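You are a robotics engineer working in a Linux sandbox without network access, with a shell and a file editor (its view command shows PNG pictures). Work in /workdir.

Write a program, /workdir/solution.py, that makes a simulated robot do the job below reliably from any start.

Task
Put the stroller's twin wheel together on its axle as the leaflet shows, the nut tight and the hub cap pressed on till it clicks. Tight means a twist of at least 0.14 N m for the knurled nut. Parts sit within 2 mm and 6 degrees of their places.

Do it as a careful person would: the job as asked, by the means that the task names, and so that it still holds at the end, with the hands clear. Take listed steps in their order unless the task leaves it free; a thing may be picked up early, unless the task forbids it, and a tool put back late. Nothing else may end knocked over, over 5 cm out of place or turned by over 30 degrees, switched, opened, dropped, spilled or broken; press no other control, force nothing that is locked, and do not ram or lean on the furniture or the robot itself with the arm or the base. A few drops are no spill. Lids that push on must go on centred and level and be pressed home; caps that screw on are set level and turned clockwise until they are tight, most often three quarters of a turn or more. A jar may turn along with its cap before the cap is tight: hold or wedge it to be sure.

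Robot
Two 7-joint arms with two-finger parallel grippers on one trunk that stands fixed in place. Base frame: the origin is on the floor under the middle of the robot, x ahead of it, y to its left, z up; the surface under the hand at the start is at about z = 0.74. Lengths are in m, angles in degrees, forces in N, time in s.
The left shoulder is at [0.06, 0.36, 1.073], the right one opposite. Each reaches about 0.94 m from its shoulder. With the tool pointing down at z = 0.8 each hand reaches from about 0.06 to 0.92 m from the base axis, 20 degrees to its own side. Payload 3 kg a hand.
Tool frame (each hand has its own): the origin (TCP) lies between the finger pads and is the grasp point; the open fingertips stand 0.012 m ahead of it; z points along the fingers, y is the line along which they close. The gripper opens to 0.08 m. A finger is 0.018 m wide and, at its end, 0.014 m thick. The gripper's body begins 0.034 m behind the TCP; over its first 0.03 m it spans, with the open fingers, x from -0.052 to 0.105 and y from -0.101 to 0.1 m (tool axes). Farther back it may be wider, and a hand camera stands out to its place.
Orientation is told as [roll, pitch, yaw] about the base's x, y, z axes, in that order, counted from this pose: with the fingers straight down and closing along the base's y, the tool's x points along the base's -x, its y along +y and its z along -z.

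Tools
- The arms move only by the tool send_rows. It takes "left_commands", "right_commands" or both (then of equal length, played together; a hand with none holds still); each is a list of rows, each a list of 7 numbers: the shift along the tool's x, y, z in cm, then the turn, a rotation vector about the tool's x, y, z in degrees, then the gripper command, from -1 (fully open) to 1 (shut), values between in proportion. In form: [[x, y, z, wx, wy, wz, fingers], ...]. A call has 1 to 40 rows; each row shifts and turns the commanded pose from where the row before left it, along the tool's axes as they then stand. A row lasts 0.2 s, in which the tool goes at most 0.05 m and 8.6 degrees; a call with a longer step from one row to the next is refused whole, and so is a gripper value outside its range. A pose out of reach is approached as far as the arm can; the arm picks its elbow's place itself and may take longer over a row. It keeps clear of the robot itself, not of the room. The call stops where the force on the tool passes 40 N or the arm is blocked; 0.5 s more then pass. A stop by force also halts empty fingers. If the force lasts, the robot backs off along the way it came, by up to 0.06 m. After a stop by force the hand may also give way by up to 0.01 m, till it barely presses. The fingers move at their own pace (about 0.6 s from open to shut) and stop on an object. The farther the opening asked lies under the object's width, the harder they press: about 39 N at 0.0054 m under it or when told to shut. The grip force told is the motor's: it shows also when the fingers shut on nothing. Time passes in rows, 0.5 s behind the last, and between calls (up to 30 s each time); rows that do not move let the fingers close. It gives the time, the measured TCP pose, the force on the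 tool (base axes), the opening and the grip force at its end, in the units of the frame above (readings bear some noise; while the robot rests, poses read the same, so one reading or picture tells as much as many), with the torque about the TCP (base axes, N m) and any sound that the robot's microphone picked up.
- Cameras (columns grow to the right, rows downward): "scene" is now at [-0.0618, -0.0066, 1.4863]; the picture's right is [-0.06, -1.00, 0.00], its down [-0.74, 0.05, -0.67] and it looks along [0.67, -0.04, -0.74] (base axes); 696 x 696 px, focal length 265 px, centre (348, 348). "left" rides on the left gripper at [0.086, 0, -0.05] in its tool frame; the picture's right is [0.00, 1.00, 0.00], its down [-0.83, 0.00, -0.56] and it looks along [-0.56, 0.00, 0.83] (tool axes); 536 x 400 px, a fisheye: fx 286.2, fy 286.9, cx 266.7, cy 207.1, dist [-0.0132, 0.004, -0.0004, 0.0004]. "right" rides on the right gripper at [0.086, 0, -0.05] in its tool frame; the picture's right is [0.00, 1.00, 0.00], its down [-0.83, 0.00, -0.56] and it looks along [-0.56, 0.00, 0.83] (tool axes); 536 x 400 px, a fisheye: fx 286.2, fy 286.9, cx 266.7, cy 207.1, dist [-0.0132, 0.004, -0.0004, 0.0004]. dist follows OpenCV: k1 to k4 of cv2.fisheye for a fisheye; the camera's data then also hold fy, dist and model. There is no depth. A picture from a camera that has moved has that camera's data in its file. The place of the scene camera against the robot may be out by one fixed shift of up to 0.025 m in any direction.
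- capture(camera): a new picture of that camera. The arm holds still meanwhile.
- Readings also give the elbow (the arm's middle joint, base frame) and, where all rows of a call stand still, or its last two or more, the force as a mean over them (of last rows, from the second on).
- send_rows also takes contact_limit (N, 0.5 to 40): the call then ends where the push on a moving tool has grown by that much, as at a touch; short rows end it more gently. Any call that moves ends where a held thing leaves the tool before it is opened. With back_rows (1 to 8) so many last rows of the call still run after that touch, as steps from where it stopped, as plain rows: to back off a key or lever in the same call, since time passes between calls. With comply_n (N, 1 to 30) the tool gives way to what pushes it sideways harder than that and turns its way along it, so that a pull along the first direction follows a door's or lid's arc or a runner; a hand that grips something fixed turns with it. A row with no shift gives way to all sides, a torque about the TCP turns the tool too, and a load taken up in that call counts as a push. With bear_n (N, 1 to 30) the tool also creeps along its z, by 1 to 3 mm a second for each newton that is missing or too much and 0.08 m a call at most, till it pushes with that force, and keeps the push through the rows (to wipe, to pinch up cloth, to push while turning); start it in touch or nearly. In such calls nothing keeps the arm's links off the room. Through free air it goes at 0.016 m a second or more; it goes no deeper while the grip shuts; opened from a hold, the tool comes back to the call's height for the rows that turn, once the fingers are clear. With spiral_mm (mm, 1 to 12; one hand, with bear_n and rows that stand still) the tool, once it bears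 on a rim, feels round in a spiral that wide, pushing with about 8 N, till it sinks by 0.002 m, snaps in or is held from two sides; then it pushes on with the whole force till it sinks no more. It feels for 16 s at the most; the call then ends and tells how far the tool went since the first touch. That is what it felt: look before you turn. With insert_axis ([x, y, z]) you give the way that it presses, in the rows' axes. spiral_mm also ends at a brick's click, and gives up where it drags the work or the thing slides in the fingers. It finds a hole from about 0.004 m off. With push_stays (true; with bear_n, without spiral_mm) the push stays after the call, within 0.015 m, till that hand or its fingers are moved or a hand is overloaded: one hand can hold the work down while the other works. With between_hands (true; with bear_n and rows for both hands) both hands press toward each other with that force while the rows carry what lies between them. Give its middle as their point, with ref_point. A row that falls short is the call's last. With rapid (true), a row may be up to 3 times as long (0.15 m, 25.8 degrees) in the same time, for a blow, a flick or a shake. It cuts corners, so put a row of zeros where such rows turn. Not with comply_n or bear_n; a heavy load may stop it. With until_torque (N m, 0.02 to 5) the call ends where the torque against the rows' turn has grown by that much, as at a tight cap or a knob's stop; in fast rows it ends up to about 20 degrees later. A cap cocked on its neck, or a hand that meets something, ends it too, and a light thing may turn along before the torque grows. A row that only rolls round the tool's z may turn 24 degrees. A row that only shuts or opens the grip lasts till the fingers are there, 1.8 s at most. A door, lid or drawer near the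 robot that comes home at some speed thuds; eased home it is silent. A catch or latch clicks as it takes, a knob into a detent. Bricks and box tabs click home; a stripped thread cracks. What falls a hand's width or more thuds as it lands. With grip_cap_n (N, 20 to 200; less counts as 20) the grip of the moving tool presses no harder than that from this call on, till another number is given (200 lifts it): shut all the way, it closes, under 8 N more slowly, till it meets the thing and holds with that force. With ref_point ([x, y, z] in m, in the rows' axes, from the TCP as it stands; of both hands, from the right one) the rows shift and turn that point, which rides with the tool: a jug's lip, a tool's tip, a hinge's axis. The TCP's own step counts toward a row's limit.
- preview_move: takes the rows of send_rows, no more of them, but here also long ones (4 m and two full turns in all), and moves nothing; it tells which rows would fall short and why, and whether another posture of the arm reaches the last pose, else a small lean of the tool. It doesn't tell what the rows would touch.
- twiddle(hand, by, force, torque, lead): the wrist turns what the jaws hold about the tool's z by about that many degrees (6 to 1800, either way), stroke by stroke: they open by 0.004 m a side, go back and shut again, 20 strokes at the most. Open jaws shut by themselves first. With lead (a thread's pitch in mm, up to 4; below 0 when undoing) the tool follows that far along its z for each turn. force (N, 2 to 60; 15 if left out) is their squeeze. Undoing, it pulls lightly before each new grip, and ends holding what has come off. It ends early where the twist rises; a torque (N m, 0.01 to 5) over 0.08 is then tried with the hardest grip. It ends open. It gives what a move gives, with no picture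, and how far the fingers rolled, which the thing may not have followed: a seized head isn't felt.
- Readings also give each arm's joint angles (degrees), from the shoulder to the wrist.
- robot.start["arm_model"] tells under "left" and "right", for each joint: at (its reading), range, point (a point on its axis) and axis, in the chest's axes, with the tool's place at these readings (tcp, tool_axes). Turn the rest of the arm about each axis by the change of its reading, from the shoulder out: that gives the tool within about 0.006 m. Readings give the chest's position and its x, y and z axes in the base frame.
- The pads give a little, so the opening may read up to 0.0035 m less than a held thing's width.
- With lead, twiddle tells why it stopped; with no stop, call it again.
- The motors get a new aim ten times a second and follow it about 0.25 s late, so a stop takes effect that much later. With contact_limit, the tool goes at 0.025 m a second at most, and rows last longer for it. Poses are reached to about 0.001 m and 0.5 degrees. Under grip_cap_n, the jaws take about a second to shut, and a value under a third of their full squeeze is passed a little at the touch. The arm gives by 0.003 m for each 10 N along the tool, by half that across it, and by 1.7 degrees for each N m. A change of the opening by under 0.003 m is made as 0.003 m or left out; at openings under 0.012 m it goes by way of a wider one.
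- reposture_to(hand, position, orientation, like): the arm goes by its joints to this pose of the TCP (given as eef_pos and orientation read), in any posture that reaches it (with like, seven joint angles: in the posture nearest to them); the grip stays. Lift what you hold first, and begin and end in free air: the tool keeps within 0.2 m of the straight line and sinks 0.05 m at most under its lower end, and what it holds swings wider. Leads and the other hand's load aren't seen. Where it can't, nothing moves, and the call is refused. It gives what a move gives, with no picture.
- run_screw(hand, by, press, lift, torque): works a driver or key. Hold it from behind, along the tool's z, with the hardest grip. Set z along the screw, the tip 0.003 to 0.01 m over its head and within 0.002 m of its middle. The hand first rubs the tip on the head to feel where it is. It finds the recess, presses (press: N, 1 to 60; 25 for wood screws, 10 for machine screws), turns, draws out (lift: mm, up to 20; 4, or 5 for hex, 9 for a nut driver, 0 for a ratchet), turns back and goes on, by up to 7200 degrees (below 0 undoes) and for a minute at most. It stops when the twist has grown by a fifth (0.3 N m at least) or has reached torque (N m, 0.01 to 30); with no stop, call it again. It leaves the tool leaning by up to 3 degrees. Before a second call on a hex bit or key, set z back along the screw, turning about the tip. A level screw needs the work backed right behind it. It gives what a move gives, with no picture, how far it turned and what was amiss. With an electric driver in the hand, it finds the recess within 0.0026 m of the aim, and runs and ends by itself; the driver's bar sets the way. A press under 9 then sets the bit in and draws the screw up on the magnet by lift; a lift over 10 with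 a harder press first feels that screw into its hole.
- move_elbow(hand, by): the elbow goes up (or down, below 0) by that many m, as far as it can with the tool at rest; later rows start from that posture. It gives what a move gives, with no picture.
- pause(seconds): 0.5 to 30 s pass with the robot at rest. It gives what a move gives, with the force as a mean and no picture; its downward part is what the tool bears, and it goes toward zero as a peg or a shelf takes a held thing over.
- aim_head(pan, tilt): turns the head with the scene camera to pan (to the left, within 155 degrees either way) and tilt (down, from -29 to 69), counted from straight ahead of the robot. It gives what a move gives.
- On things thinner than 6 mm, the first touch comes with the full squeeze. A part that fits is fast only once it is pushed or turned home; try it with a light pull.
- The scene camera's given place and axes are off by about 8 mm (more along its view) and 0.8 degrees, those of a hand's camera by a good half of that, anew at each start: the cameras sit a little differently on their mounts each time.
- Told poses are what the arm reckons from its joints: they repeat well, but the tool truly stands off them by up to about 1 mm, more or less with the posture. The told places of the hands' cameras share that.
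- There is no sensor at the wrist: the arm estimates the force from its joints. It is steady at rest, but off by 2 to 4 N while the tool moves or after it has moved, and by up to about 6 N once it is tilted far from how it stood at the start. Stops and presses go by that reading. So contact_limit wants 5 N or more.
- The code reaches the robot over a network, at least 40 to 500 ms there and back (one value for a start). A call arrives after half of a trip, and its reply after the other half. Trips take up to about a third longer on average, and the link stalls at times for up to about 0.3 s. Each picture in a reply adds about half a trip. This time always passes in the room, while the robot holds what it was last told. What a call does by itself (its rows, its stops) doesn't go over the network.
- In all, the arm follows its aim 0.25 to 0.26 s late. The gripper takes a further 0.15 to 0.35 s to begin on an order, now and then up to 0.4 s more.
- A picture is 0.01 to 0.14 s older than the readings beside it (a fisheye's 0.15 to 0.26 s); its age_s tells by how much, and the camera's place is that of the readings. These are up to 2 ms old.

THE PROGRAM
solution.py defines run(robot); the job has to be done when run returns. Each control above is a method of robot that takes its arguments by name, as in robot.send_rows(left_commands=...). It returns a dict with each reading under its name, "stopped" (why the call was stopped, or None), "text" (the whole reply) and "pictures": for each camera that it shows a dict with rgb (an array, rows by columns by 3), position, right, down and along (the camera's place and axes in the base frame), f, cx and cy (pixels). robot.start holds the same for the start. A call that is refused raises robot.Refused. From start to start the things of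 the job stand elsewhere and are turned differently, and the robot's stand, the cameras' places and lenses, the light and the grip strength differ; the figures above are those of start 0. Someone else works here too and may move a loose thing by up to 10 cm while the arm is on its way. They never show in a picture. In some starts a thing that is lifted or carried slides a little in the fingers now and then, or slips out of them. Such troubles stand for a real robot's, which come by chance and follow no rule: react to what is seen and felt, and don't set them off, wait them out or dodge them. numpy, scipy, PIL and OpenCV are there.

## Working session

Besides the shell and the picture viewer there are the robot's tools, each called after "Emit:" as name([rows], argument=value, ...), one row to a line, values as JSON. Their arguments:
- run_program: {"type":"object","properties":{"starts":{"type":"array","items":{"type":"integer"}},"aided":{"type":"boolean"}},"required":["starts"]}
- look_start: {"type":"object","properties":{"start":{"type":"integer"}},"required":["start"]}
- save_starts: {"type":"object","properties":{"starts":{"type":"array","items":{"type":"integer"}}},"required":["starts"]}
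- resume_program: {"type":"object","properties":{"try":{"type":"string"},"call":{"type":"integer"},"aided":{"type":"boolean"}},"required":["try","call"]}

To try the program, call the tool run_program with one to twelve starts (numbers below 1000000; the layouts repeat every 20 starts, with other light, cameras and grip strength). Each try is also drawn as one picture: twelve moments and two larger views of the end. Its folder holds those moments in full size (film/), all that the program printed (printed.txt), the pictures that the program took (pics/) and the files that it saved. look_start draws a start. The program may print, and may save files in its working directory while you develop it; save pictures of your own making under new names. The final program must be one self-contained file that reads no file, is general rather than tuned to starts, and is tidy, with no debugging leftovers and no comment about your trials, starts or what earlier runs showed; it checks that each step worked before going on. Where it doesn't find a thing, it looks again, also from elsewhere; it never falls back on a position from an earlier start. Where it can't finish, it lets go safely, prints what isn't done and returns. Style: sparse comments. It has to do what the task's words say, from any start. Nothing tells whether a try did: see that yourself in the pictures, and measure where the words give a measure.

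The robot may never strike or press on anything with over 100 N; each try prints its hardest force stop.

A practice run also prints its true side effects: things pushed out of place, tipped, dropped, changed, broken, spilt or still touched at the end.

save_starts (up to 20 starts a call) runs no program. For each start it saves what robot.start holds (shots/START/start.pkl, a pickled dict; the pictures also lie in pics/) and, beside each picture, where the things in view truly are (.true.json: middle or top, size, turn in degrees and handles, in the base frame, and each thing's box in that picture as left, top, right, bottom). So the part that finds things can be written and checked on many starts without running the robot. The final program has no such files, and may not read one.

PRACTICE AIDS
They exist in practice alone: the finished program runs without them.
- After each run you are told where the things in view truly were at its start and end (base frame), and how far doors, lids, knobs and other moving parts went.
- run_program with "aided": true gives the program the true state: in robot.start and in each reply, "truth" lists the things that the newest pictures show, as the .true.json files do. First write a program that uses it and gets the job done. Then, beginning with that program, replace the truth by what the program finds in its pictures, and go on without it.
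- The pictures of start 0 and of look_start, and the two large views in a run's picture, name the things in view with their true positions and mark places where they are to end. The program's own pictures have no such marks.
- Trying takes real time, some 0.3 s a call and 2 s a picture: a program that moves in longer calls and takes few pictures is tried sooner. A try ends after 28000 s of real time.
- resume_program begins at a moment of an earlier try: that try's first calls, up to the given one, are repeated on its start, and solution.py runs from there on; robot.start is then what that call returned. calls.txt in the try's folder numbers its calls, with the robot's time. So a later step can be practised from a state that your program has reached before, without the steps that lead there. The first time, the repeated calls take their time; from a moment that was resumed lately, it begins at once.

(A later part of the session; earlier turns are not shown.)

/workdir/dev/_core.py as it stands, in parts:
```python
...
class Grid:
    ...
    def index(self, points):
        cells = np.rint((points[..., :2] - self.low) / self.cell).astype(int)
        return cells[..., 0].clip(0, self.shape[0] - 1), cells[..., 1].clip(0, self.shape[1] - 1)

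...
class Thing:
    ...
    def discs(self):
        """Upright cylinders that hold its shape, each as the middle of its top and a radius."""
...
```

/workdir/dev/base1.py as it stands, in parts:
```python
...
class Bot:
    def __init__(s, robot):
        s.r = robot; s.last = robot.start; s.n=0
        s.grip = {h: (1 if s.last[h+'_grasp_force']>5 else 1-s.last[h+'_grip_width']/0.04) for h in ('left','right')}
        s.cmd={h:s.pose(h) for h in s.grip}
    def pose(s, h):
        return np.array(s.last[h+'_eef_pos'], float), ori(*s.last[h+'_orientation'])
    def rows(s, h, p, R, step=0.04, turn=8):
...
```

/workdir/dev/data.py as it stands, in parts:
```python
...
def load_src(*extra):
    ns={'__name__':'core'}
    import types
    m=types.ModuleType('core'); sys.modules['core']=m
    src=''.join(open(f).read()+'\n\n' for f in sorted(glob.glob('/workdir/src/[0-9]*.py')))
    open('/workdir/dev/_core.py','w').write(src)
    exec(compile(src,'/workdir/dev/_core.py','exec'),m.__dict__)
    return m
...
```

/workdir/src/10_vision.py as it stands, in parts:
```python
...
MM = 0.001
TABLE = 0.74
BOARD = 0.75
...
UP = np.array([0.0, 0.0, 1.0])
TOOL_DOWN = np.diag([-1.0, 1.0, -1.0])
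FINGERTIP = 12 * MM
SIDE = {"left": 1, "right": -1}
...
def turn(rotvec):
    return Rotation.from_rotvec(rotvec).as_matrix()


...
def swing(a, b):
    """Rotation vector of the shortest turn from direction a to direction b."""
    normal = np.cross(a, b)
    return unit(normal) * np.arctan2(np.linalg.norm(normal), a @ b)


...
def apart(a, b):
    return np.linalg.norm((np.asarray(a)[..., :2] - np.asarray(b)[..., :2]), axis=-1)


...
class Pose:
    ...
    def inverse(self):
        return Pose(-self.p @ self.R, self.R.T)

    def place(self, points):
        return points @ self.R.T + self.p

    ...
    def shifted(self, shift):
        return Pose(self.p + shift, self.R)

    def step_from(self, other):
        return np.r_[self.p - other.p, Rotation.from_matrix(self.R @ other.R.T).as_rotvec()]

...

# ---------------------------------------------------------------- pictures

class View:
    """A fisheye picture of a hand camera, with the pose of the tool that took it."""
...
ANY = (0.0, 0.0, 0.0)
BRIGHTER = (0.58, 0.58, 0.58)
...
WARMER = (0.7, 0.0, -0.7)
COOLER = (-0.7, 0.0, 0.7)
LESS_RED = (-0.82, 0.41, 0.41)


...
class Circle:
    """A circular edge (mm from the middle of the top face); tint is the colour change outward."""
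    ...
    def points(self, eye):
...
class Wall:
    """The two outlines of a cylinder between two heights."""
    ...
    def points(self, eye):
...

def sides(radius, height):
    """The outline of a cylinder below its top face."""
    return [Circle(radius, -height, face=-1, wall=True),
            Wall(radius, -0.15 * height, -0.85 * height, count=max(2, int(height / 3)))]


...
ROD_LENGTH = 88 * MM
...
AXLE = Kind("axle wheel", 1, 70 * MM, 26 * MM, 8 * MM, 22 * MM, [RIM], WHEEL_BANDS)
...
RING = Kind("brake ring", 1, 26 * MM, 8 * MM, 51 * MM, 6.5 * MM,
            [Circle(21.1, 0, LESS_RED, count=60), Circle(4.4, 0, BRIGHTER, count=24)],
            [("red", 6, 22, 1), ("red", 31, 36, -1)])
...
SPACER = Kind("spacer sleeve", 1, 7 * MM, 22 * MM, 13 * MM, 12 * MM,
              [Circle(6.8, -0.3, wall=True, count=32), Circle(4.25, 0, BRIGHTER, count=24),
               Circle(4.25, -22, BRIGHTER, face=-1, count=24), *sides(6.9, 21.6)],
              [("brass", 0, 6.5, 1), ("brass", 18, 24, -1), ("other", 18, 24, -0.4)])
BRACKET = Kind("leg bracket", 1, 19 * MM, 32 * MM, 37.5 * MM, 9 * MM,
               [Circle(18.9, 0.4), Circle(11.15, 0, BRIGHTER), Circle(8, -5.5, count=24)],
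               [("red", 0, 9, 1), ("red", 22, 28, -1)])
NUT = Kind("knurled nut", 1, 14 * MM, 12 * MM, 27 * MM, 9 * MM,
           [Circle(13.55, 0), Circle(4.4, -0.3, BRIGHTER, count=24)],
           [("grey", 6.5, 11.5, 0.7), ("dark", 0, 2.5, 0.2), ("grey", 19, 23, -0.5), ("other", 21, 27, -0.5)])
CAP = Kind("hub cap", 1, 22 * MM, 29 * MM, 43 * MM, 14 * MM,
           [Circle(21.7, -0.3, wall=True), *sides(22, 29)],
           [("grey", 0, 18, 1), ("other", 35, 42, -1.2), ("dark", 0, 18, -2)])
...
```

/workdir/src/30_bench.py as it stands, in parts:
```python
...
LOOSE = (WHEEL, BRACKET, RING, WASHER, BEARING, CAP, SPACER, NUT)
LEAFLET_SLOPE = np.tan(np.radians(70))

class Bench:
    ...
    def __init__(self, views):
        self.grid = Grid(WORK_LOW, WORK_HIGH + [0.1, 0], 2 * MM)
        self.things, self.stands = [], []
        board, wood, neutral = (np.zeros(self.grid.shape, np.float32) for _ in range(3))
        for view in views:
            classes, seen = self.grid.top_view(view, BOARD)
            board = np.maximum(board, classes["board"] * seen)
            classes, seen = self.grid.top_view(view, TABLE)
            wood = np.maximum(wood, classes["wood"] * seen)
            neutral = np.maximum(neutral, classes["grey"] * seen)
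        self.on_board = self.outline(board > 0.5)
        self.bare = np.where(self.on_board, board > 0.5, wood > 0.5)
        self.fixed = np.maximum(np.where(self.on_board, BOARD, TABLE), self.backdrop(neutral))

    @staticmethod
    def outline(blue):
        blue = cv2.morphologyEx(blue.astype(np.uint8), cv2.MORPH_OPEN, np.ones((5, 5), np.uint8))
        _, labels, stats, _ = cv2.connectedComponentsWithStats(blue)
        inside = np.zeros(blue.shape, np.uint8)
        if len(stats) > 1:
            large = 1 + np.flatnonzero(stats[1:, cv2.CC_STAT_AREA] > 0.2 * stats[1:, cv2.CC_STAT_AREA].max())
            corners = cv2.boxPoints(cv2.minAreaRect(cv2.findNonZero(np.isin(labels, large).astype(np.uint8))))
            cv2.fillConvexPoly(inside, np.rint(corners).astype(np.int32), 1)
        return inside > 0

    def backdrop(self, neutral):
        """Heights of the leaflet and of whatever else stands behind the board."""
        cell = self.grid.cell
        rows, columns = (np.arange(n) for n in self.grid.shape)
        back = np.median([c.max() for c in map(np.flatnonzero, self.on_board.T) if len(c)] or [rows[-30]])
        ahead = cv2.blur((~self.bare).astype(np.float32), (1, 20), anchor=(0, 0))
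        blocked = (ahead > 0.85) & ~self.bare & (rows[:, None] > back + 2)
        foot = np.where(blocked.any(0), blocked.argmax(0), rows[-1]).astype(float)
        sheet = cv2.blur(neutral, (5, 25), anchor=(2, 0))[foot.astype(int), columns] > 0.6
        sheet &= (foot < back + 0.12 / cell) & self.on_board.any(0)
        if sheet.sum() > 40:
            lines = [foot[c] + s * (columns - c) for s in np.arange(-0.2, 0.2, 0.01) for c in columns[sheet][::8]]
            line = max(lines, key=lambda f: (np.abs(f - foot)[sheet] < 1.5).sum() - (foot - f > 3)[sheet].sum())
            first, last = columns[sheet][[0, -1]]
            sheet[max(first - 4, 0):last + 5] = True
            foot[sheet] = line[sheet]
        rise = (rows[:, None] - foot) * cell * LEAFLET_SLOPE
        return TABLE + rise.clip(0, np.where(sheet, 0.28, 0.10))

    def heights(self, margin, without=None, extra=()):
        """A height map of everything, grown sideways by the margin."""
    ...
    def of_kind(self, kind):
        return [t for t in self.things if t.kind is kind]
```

View /workdir/dev/a.png

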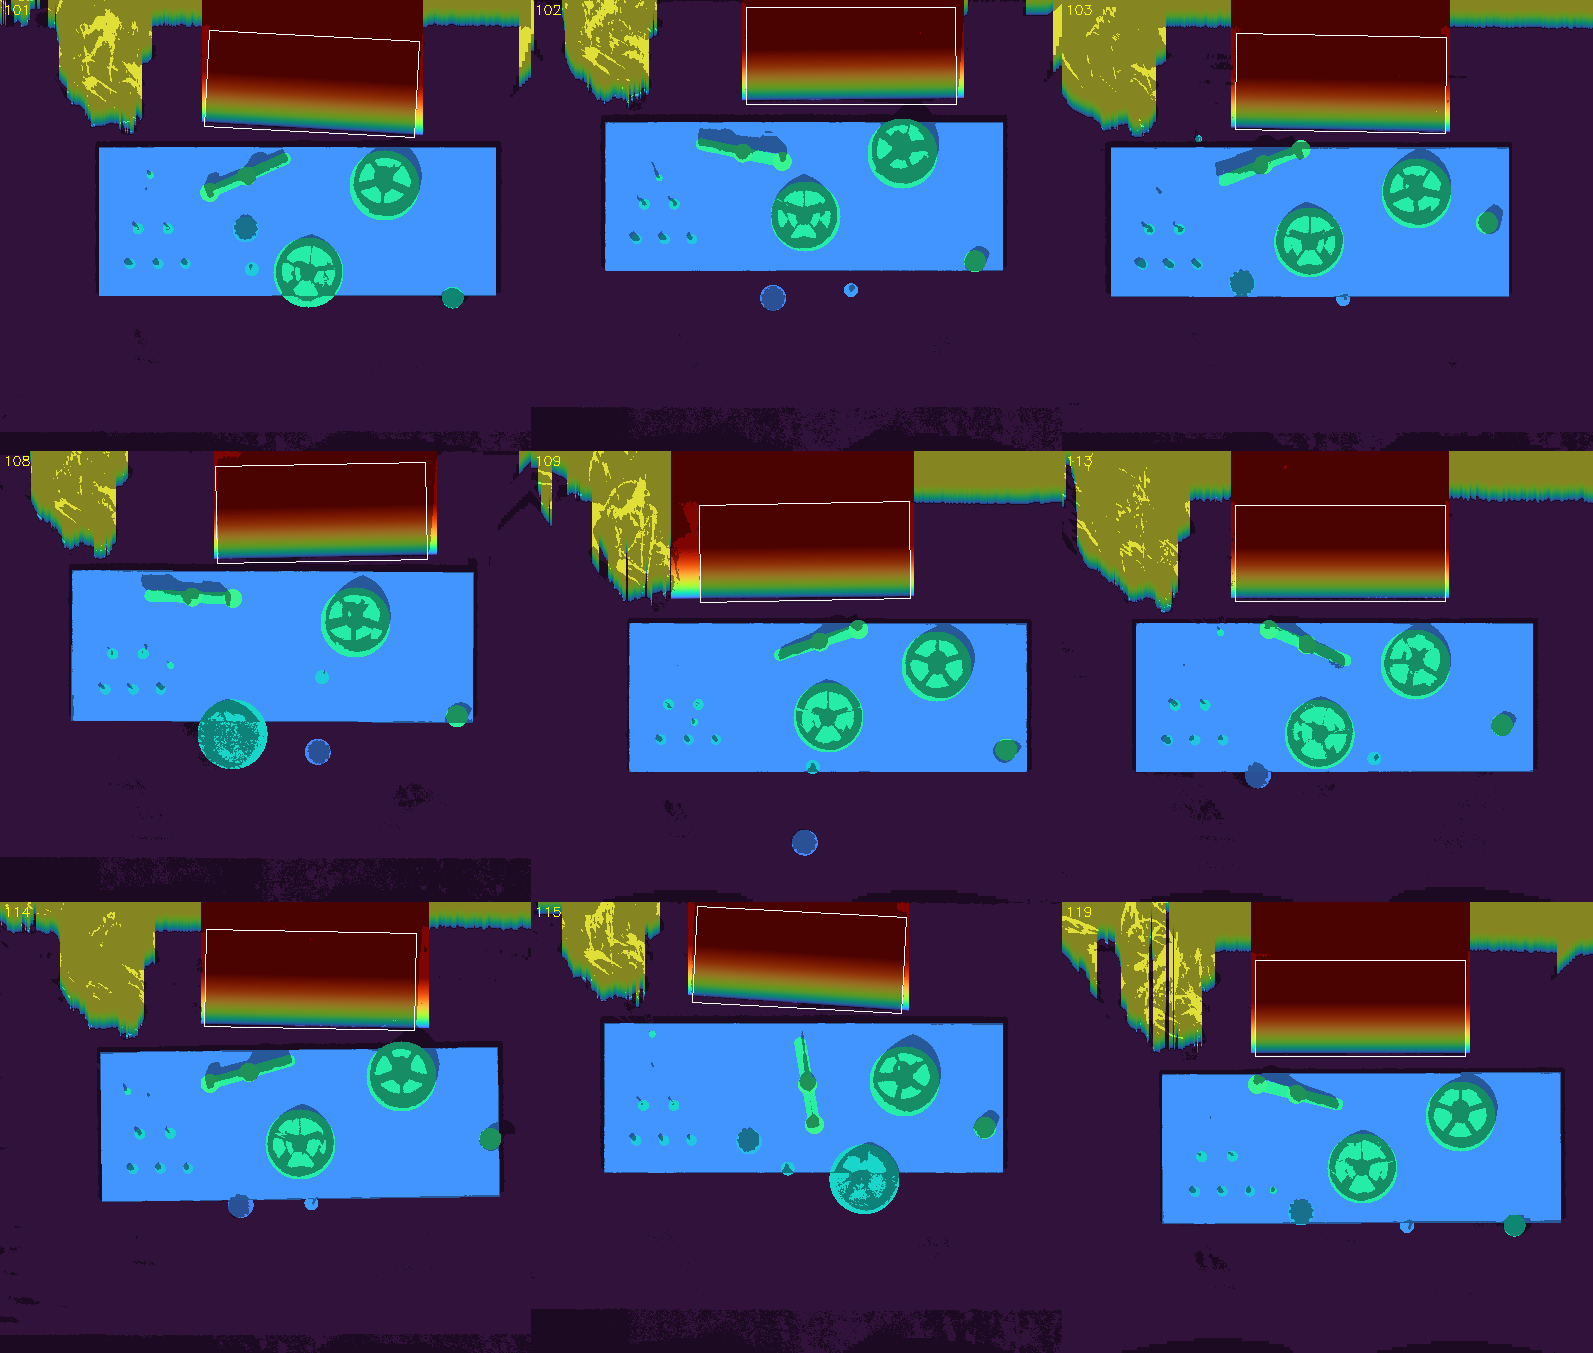

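View /workdir/dev/b.png

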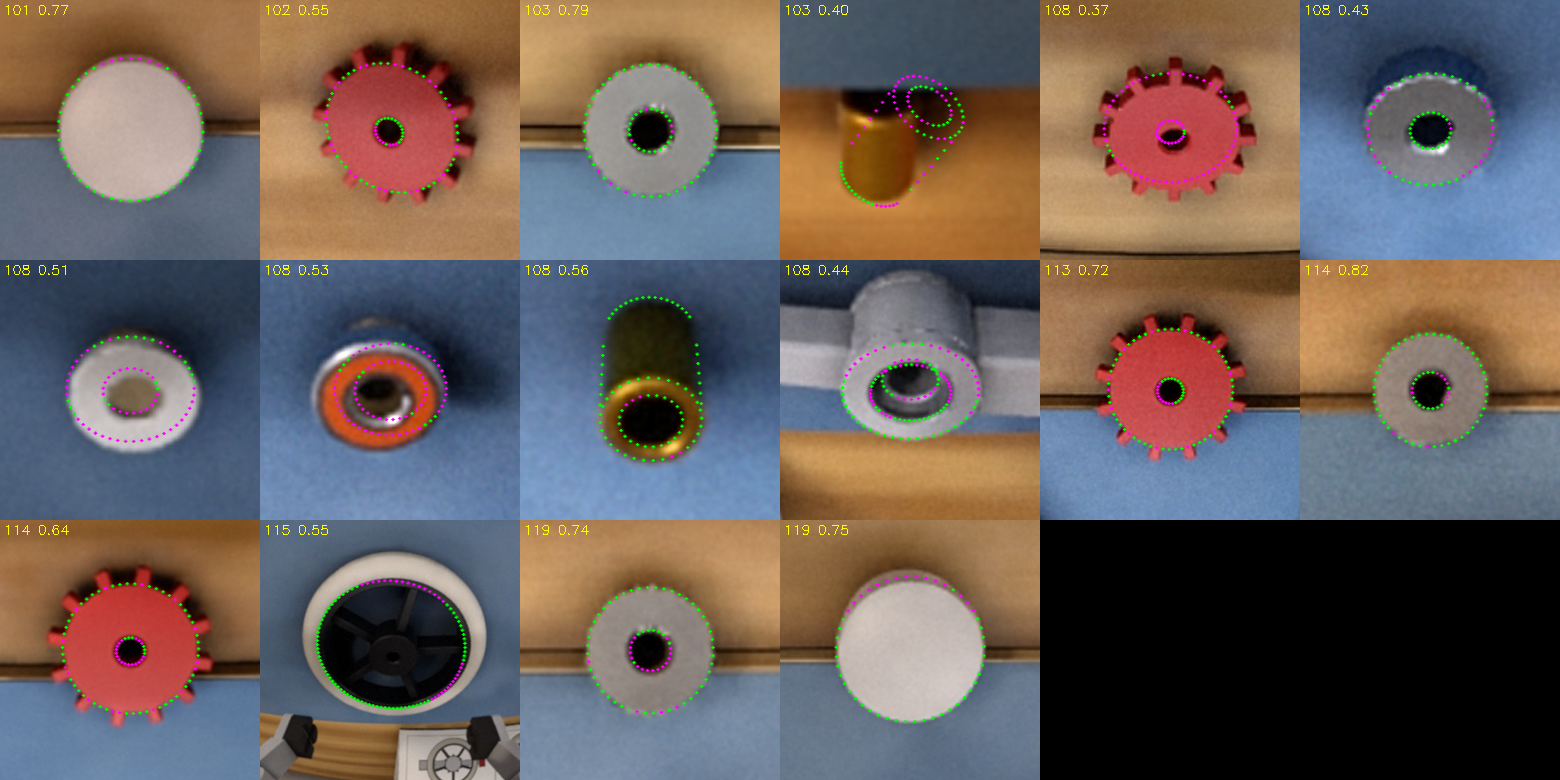

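```bash
cd /workdir && python3 - <<'E'
s=open('src/10_vision.py').read()
s=s.replace('''COOLER = (-0.7, 0.0, 0.7)
''','''COOLER = (-0.7, 0.0, 0.7)
BLUER = (-0.2, 0.0, 1.0)
''')
s=s.replace('''def sides(radius, height):
    """The outline of a cylinder below its top face."""
    return [Circle(radius, -height, face=-1, wall=True),
            Wall(radius, -0.15 * height, -0.85 * height, count=max(2, int(height / 3)))]
''','''def outline(radius, height, tint=ANY, count=48):
    return [Circle(radius - 0.2, -0.3, tint, wall=True, count=count),
            Circle(radius, -height, tint, face=-1, wall=True, count=count),
            Wall(radius, -0.15 * height, -0.85 * height, tint, count=10)]
''')
s=s.replace('''[Circle(6.8, -0.3, wall=True, count=32), Circle(4.25, 0, BRIGHTER, count=24),
               Circle(4.25, -22, BRIGHTER, face=-1, count=24), *sides(6.9, 21.6)],''','''[*outline(6.9, 21.7, BLUER, 32), Circle(4.25, 0, BRIGHTER, count=24),
               Circle(4.25, -22, BRIGHTER, face=-1, count=24)],''')
s=s.replace("[Circle(21.7, -0.3, wall=True), *sides(22, 29)],","outline(22, 29),")
open('src/10_vision.py','w').write(s)
s=open('src/30_bench.py').read()
s=s.replace("self.outline(board > 0.5)","self.rectangle(board > 0.5)").replace("def outline(blue)","def rectangle(blue)")
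s=s.replace("rise = (rows[:, None] - foot) * cell","rise = (rows[:, None] - foot + 2) * cell")
s+='''
    def lift_needed(self, heights, points):
        """How far each set of points has to rise to clear a height map."""
        return (heights[self.grid.index(points)] - points[..., 2]).max(-1)

    def free_spots(self, thing, axle):
        """Bare, level places for a thing that both hands reach, the most convenient first."""
        cell = self.grid.cell
        radius = 95 * MM if thing.kind is BRACKET else thing.kind.radius
        others = self.heights(0, thing) > np.where(self.on_board, BOARD, TABLE) + 2 * MM
        own = np.zeros(self.grid.shape, bool)
        places = self.grid.points(0)
        for top, size in thing.discs():
            own |= apart(places, top) < size + 20 * MM
        bare = cv2.medianBlur((self.bare | own).astype(np.uint8), 3) > 0
        room, level = (cv2.distanceTransform(m.astype(np.uint8), cv2.DIST_L2, 5) * cell
                       for m in (~others, self.on_board & bare))
        level = np.maximum(level, cell * cv2.distanceTransform((~self.on_board & bare).astype(np.uint8), cv2.DIST_L2, 5))
        places[..., 2] = np.where(self.on_board, BOARD, TABLE)
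        far = np.maximum(apart(places, SHOULDER["left"]), apart(places, SHOULDER["right"]))
        near = np.minimum(apart(places, SHOULDER["left"]), apart(places, SHOULDER["right"]))
        cost = apart(places, thing.pose.p) + 0.06 * ~self.on_board + 4 * (radius + 30 * MM - level).clip(0)
        allowed = (room > radius + 15 * MM) & (level > min(radius + 8 * MM, 65 * MM)) & (places[..., 0] > 0.38)
        if thing is axle:
            cost += 5 * (0.16 - room).clip(0)
            allowed &= far < BOTH_REACH - 0.02
        else:
            cost += 5 * (radius + 0.05 - room).clip(0)
            allowed &= (near < 0.72) & (apart(places, axle.pose.p) > 0.19)
            allowed &= places[..., 0] < self.back - 0.11
        spots = []
        while allowed.any() and len(spots) < 6:
            best = np.unravel_index(np.where(allowed, cost, np.inf).argmin(), cost.shape)
            spots.append(places[best])
            allowed &= apart(places, places[best]) > 0.05
        return spots
'''
s=s.replace('''        ahead = cv2.blur(''','''        self.back = self.grid.low[0] + back * cell
        ahead = cv2.blur(''')
s=s.replace('''LEAFLET_SLOPE =''','''SHOULDER = {hand: np.array([0.06, 0.36 * side, 1.073]) for hand, side in SIDE.items()}
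BOTH_REACH = 0.77
LEAFLET_SLOPE =''')
open('src/30_bench.py','w').write(s)
E
cat > src/40_arm.py <<'E'
# ---------------------------------------------------------------- the arms

OPEN = 0.08
TRAVEL = 0.92
WRIST_REACH = 0.708
TWIST = 150
TOUCH = 7


class Setback(Exception):
    """A step did not work out; it may be tried again."""


def tool_pose(p, yaw=0.0, pitch=0.0, roll=0.0):
    return Pose(np.array(p, float), Rotation.from_euler("xyz", [roll, pitch, yaw], degrees=True).as_matrix() @ TOOL_DOWN)


def box_points(x, y, z):
    return np.stack(np.meshgrid(x, y, z), -1).reshape(-1, 3) * MM


def finger_points(inner, opening):
    """The space that the fingers take between two openings."""
    near, far = inner / 2 / MM, opening / 2 / MM
    tips = box_points([-9, -4.5, 0, 4.5, 9], np.linspace(near, far + 14, 8), [12])
    shanks = np.r_[box_points([-9, 0, 9], [far + 18], [-2]), box_points([-10, 0, 10], [far + 22, far + 30], [-16])]
    return np.r_[tips, shanks, tips * [1, -1, 1], shanks * [1, -1, 1]]


def body_points():
    palm = box_points(np.linspace(-56, 105, 12), np.linspace(-101, 101, 15), [-34])
    flanks = np.r_[box_points([-56, 112], np.linspace(-101, 101, 15), [-64, -95]),
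                   box_points(np.linspace(-56, 105, 12), [-101, 101], [-64, -95])]
    phi = np.radians(np.arange(0, 360, 10))
    wrist = [np.c_[r * np.cos(phi), r * np.sin(phi), np.full(36, z)] * MM
             for r, z in ((60, -120), (60, -140), (110, -160), (130, -180), (140, -210), (140, -250))]
    return np.concatenate([palm, flanks, *wrist])


BODY = body_points()


class Arm:
    def __init__(self, robot, hand, readings):
        self.robot, self.hand, self.readings = robot, hand, readings
        self.shoulder = SHOULDER[hand]
        self.aim = self.pose
        self.opening = OPEN
        self.mount_fix, self.cast = np.zeros(6), None
        self.home = tool_pose([0.38, self.shoulder[1], 0.98])

    def read(self, name):
        return self.readings[f"{self.hand}_{name}"]

    @property
    def pose(self):
        roll, pitch, yaw = self.read("orientation")
        return tool_pose(self.read("eef_pos"), yaw, pitch, roll)

    @property
    def width(self):
        return self.read("grip_width")

    def middle_yaw(self, p):
        """The yaw at which the wrist is in the middle of its range."""
        return np.degrees(np.arctan2(p[1] - self.shoulder[1], p[0] - self.shoulder[0])) - 45 * SIDE[self.hand]

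    def angles(self, pose):
        roll, pitch, yaw = Rotation.from_matrix(pose.R @ TOOL_DOWN).as_euler("xyz", degrees=True)
        middle = self.middle_yaw(pose.p - 0.2 * pose.axis)
        return np.array([middle + (yaw - middle + 180) % 360 - 180, pitch, roll])

    def stretch(self, pose):
        """The distance from the shoulder to the wrist that a pose calls for."""
        to_wrist = pose.p - 0.207 * pose.axis - self.shoulder
        along = to_wrist @ pose.axis
        return np.hypot(along, np.sqrt(to_wrist @ to_wrist - along ** 2) - 0.088)

    def twist(self, pose):
        return self.angles(pose)[0] - self.middle_yaw(pose.p - 0.2 * pose.axis)

    def reaches(self, pose):
        return self.stretch(pose) <= WRIST_REACH and abs(self.twist(pose)) <= TWIST + 1

    def path(self, start, goal, step=0.04, turn_step=8.0):
        a, b = self.angles(start), self.angles(goal)
        n = max(1, int(np.ceil(max(np.linalg.norm(goal.p - start.p) / step, np.linalg.norm(b - a) * 1.05 / turn_step))))
        return [tool_pose(start.p + (goal.p - start.p) * k / n, *(a + (b - a) * k / n)) for k in range(1, n + 1)]

    def send(self, steps, **options):
        """Plays steps (shift and turn in the tool's axes). Returns why it stopped early, if it did."""
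        fingers = float(np.clip(1 - 2 * self.opening / OPEN, -1, 1))
        rows = [[*map(float, 100 * s[:3]), *map(float, np.degrees(s[3:])), fingers] for s in np.array(steps)]
        for first in range(0, len(rows), 40):
            reply = self.robot.send_rows(**{f"{self.hand}_commands": rows[first:first + 40]}, **options)
            self.readings.update(reply, heard=reply.get("heard"))
            if reply["stopped"]:
                self.aim = self.pose
                return reply["stopped"]
        return None

    def move(self, goal, step=0.04, rest=0, **options):
        poses = [self.aim, *self.path(self.aim, goal, step)]
        steps = [(a.inverse() @ b).step_from(Pose(np.zeros(3))) for a, b in zip(poses, poses[1:])]
        self.aim = goal
        return self.send(steps + [np.zeros(6)] * rest, **options)

    def rest(self, rows=1, **options):
        return self.send(np.zeros((rows, 6)), **options)

    def settle(self, tolerance=0.3 * MM):
        """In free air, trims the commands until the tool stands at its aim."""
        for _ in range(7):
            error = (self.pose.inverse() @ self.aim).step_from(Pose(np.zeros(3)))
            off, askew = np.linalg.norm(error[:3]), np.degrees(np.linalg.norm(error[3:]))
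            if off > 0.012 or askew > 5:
                self.aim = self.pose
                raise Setback(f"the {self.hand} hand fell short of its aim")
            if off < tolerance and askew < 0.5:
                return
            self.send([0.7 * error * np.repeat([1, askew > 0.3], 3), np.zeros(6)])

    def rise(self, z, step=0.02):
        if z > self.aim.p[2]:
            self.move(self.aim.shifted((z - self.aim.p[2]) * UP), step)

    def lower(self, goal, step=4 * MM, force=TOUCH):
        """Goes to the goal, feeling its way. Tells whether it met something."""
        return bool(self.move(goal, step, contact_limit=force))

    def bear(self, steps, force, **options):
        stopped = self.send(steps, bear_n=force, **options)
        self.aim = self.pose
        return stopped

    def jaws(self, opening):
        self.opening = min(opening, OPEN)
        self.rest(2)

    def holds(self, kind):
        return self.opening == 0 and abs(self.width - kind.width) < 4 * MM

    def look(self):
        self.rest(2)
        picture = self.robot.capture(camera=self.hand)["pictures"][self.hand]
        return View(picture, self.pose, self.width, self.mount_fix, self.cast)
E
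cat > src/50_plan.py <<'E'
# ---------------------------------------------------------------- planning grips

@dataclass
class Grip:
    tool: Pose
    opening: float
    firm: bool
    cost: float


def upright(R, axis):
    """The turn of the tool, from R, that stands a held part's axis (in tool axes) upright."""
    return turn(swing(R @ axis, UP)) @ R


def plan_grips(bench, arm, thing):
    """The ways in which an arm can take a thing from above without touching anything else, the best first."""
    kind, axis = thing.kind, thing.pose.axis
    lying = thing.pose.tilt > 60
    top = thing.pose.place(ROD_LENGTH * UP) if kind is AXLE else thing.pose.p
    contact = thing.middle if lying else top - kind.depth / 2 * axis
    own = thing.discs()[1:] if kind is BRACKET else []
    tight, roomy = (bench.heights(m * MM, thing, own) for m in (1.5, 5))
    around = bench.heights(8 * MM, thing if kind is AXLE else None)
    openings = (OPEN,) if kind is RING else (kind.width + 18 * MM, kind.width + 10 * MM)
    hinge = np.degrees(np.arctan2(axis[1], axis[0]))
    grips = []
    for yaw in np.arange(0, 360, 10) + (hinge if thing.pose.tilt > 1 else np.degrees(np.arctan2(*thing.pose.R[1::-1, 0]))):
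        flat = tool_pose(contact, yaw)
        skew = abs(flat.R[:, 1] @ axis)
        if skew > 0.1:
            continue
        square = 0.0 if lying else np.degrees(np.arctan2(-flat.R[:, 0] @ axis, axis[2]))
        for lean in (0, 4, -4, 8, -8, 12, -12, 16, -16, 22, -22, 30, -30, 42, -42):
            R = tool_pose(contact, yaw, square + lean).R
            tool = Pose(contact - (FINGERTIP - kind.depth / 2) * R[:, 2], R)
            if not arm.reaches(tool):
                continue
            for opening in openings:
                fingers = tool.place(finger_points(kind.width + 4 * MM, min(opening, kind.width + 18 * MM)))
                lift = max(0, bench.lift_needed(tight, fingers) + 0.8 * MM,
                           bench.lift_needed(around, tool.place(BODY)) + 3 * MM)
                if lift > kind.depth / 2 + (2 * MM if kind is BRACKET else 1 * MM):
                    continue
                if lying:
                    firm = abs(lean) > 40
                elif kind in (NUT, CAP, BRACKET):
                    firm = abs(lean) <= (4 if kind is BRACKET else 0) and lift < 2.5 * MM and skew < 0.04
                else:
                    firm = abs(lean) <= 16
                cramped = bench.lift_needed(roomy, fingers) > lift
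                cost = (10 * (not firm) + 0.1 * abs(lean) + 0.5 * lift / MM + 20 * skew + 1.5 * cramped
                        + 0.5 * (opening != openings[0]) + (arm.twist(tool) / 120) ** 2
                        + 40 * max(0, arm.stretch(tool) - 0.69))
                grips.append(Grip(tool.shifted(lift * UP), min(opening, kind.width + 18 * MM), firm, cost))
    return sorted(grips, key=lambda g: g.cost)


def plan_set_down(bench, arm, thing, hold, spots):
    """The tool's pose for standing a held thing on one of the spots, as upright as the hand allows."""
    kind = thing.kind
    tight, around = bench.heights(4 * MM, thing), bench.heights(10 * MM, thing)
    fingers = finger_points(kind.width, kind.width + 18 * MM)
    pitch_now = arm.angles(arm.aim)[1]
    pitch_upright = np.degrees(np.arctan2(hold.axis[0], -hold.axis[2]))
    shares = (0,) if thing.pose.tilt > 60 else (1, 0.75, 0.5, 0.25, 0)
    options = []
    for rank, spot in enumerate(spots):
        for yaw in arm.angles(arm.aim)[0] + np.arange(-180, 180, 15):
            for share in shares:
                tool = tool_pose([0, 0, 0], yaw, pitch_now + share * (pitch_upright - pitch_now))
                held = Thing(kind, tool @ hold)
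                tool = tool.shifted(spot - np.r_[held.middle[:2], held.foot])
                if (arm.reaches(tool) and bench.lift_needed(tight, tool.place(fingers)) < 1 * MM
                        and bench.lift_needed(around, tool.place(BODY)) < -3 * MM):
                    cost = rank + 4 * (1 - share) + abs(arm.angles(tool)[0] - arm.angles(arm.aim)[0]) / 120
                    options.append((cost, tool))
                    break
    if not options:
        raise Setback(f"there is no room to set the {kind.name} down")
    return min(options, key=lambda o: o[0])[1]


def over(place, yaw, hold):
    """The tool's pose that holds a part upright with the middle of its top at a place."""
    R = upright(tool_pose(place, yaw).R, hold.axis)
    return Pose(place - R @ hold.p, R)


def plan_threading(bench, arm, kind, hold, place):
    """The yaw for bringing a part down the axle: within reach, clear of things, with a plain backdrop."""
    around = bench.heights(10 * MM, bench.of_kind(AXLE)[0])
    options = []
    for yaw in arm.middle_yaw(place) + np.arange(-TWIST + 10, TWIST - 9, 5):
        tool = over(place, yaw, hold)
        if arm.reaches(tool) and bench.lift_needed(around, tool.place(BODY)) < 0:
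            cost = (arm.twist(tool) / 120) ** 2 + 2 * max(0, -tool.R[0, 0]) + 20 * max(0, arm.stretch(tool) - 0.66)
            if kind is BRACKET:
                cost -= 3 * (tool @ hold).R[1, 0]
            options.append((-yaw if kind is NUT else cost, yaw))
    if not options:
        raise Setback(f"the {arm.hand} hand cannot bring the {kind.name} over the axle")
    return min(options)[1]
E
python3 - <<'E'
import numpy as np,sys
sys.path.insert(0,'/workdir/dev')
from data import *
C=load_src()
# sign checks
t=C.tool_pose([0,0,0],30,20); print(t.R.round(2))
axis=-t.axis; flat=C.tool_pose([0,0,0],30); print(np.degrees(np.arctan2(-flat.R[:,0]@axis,axis[2])))
a=t.R.T@C.UP; print(np.degrees(np.arctan2(a[0],-a[2])))
E
```

```text
[[-0.81 -0.5  -0.3 ]
 [-0.47  0.87 -0.17]
 [ 0.34  0.   -0.94]]
20.000000000000004
20.0
```

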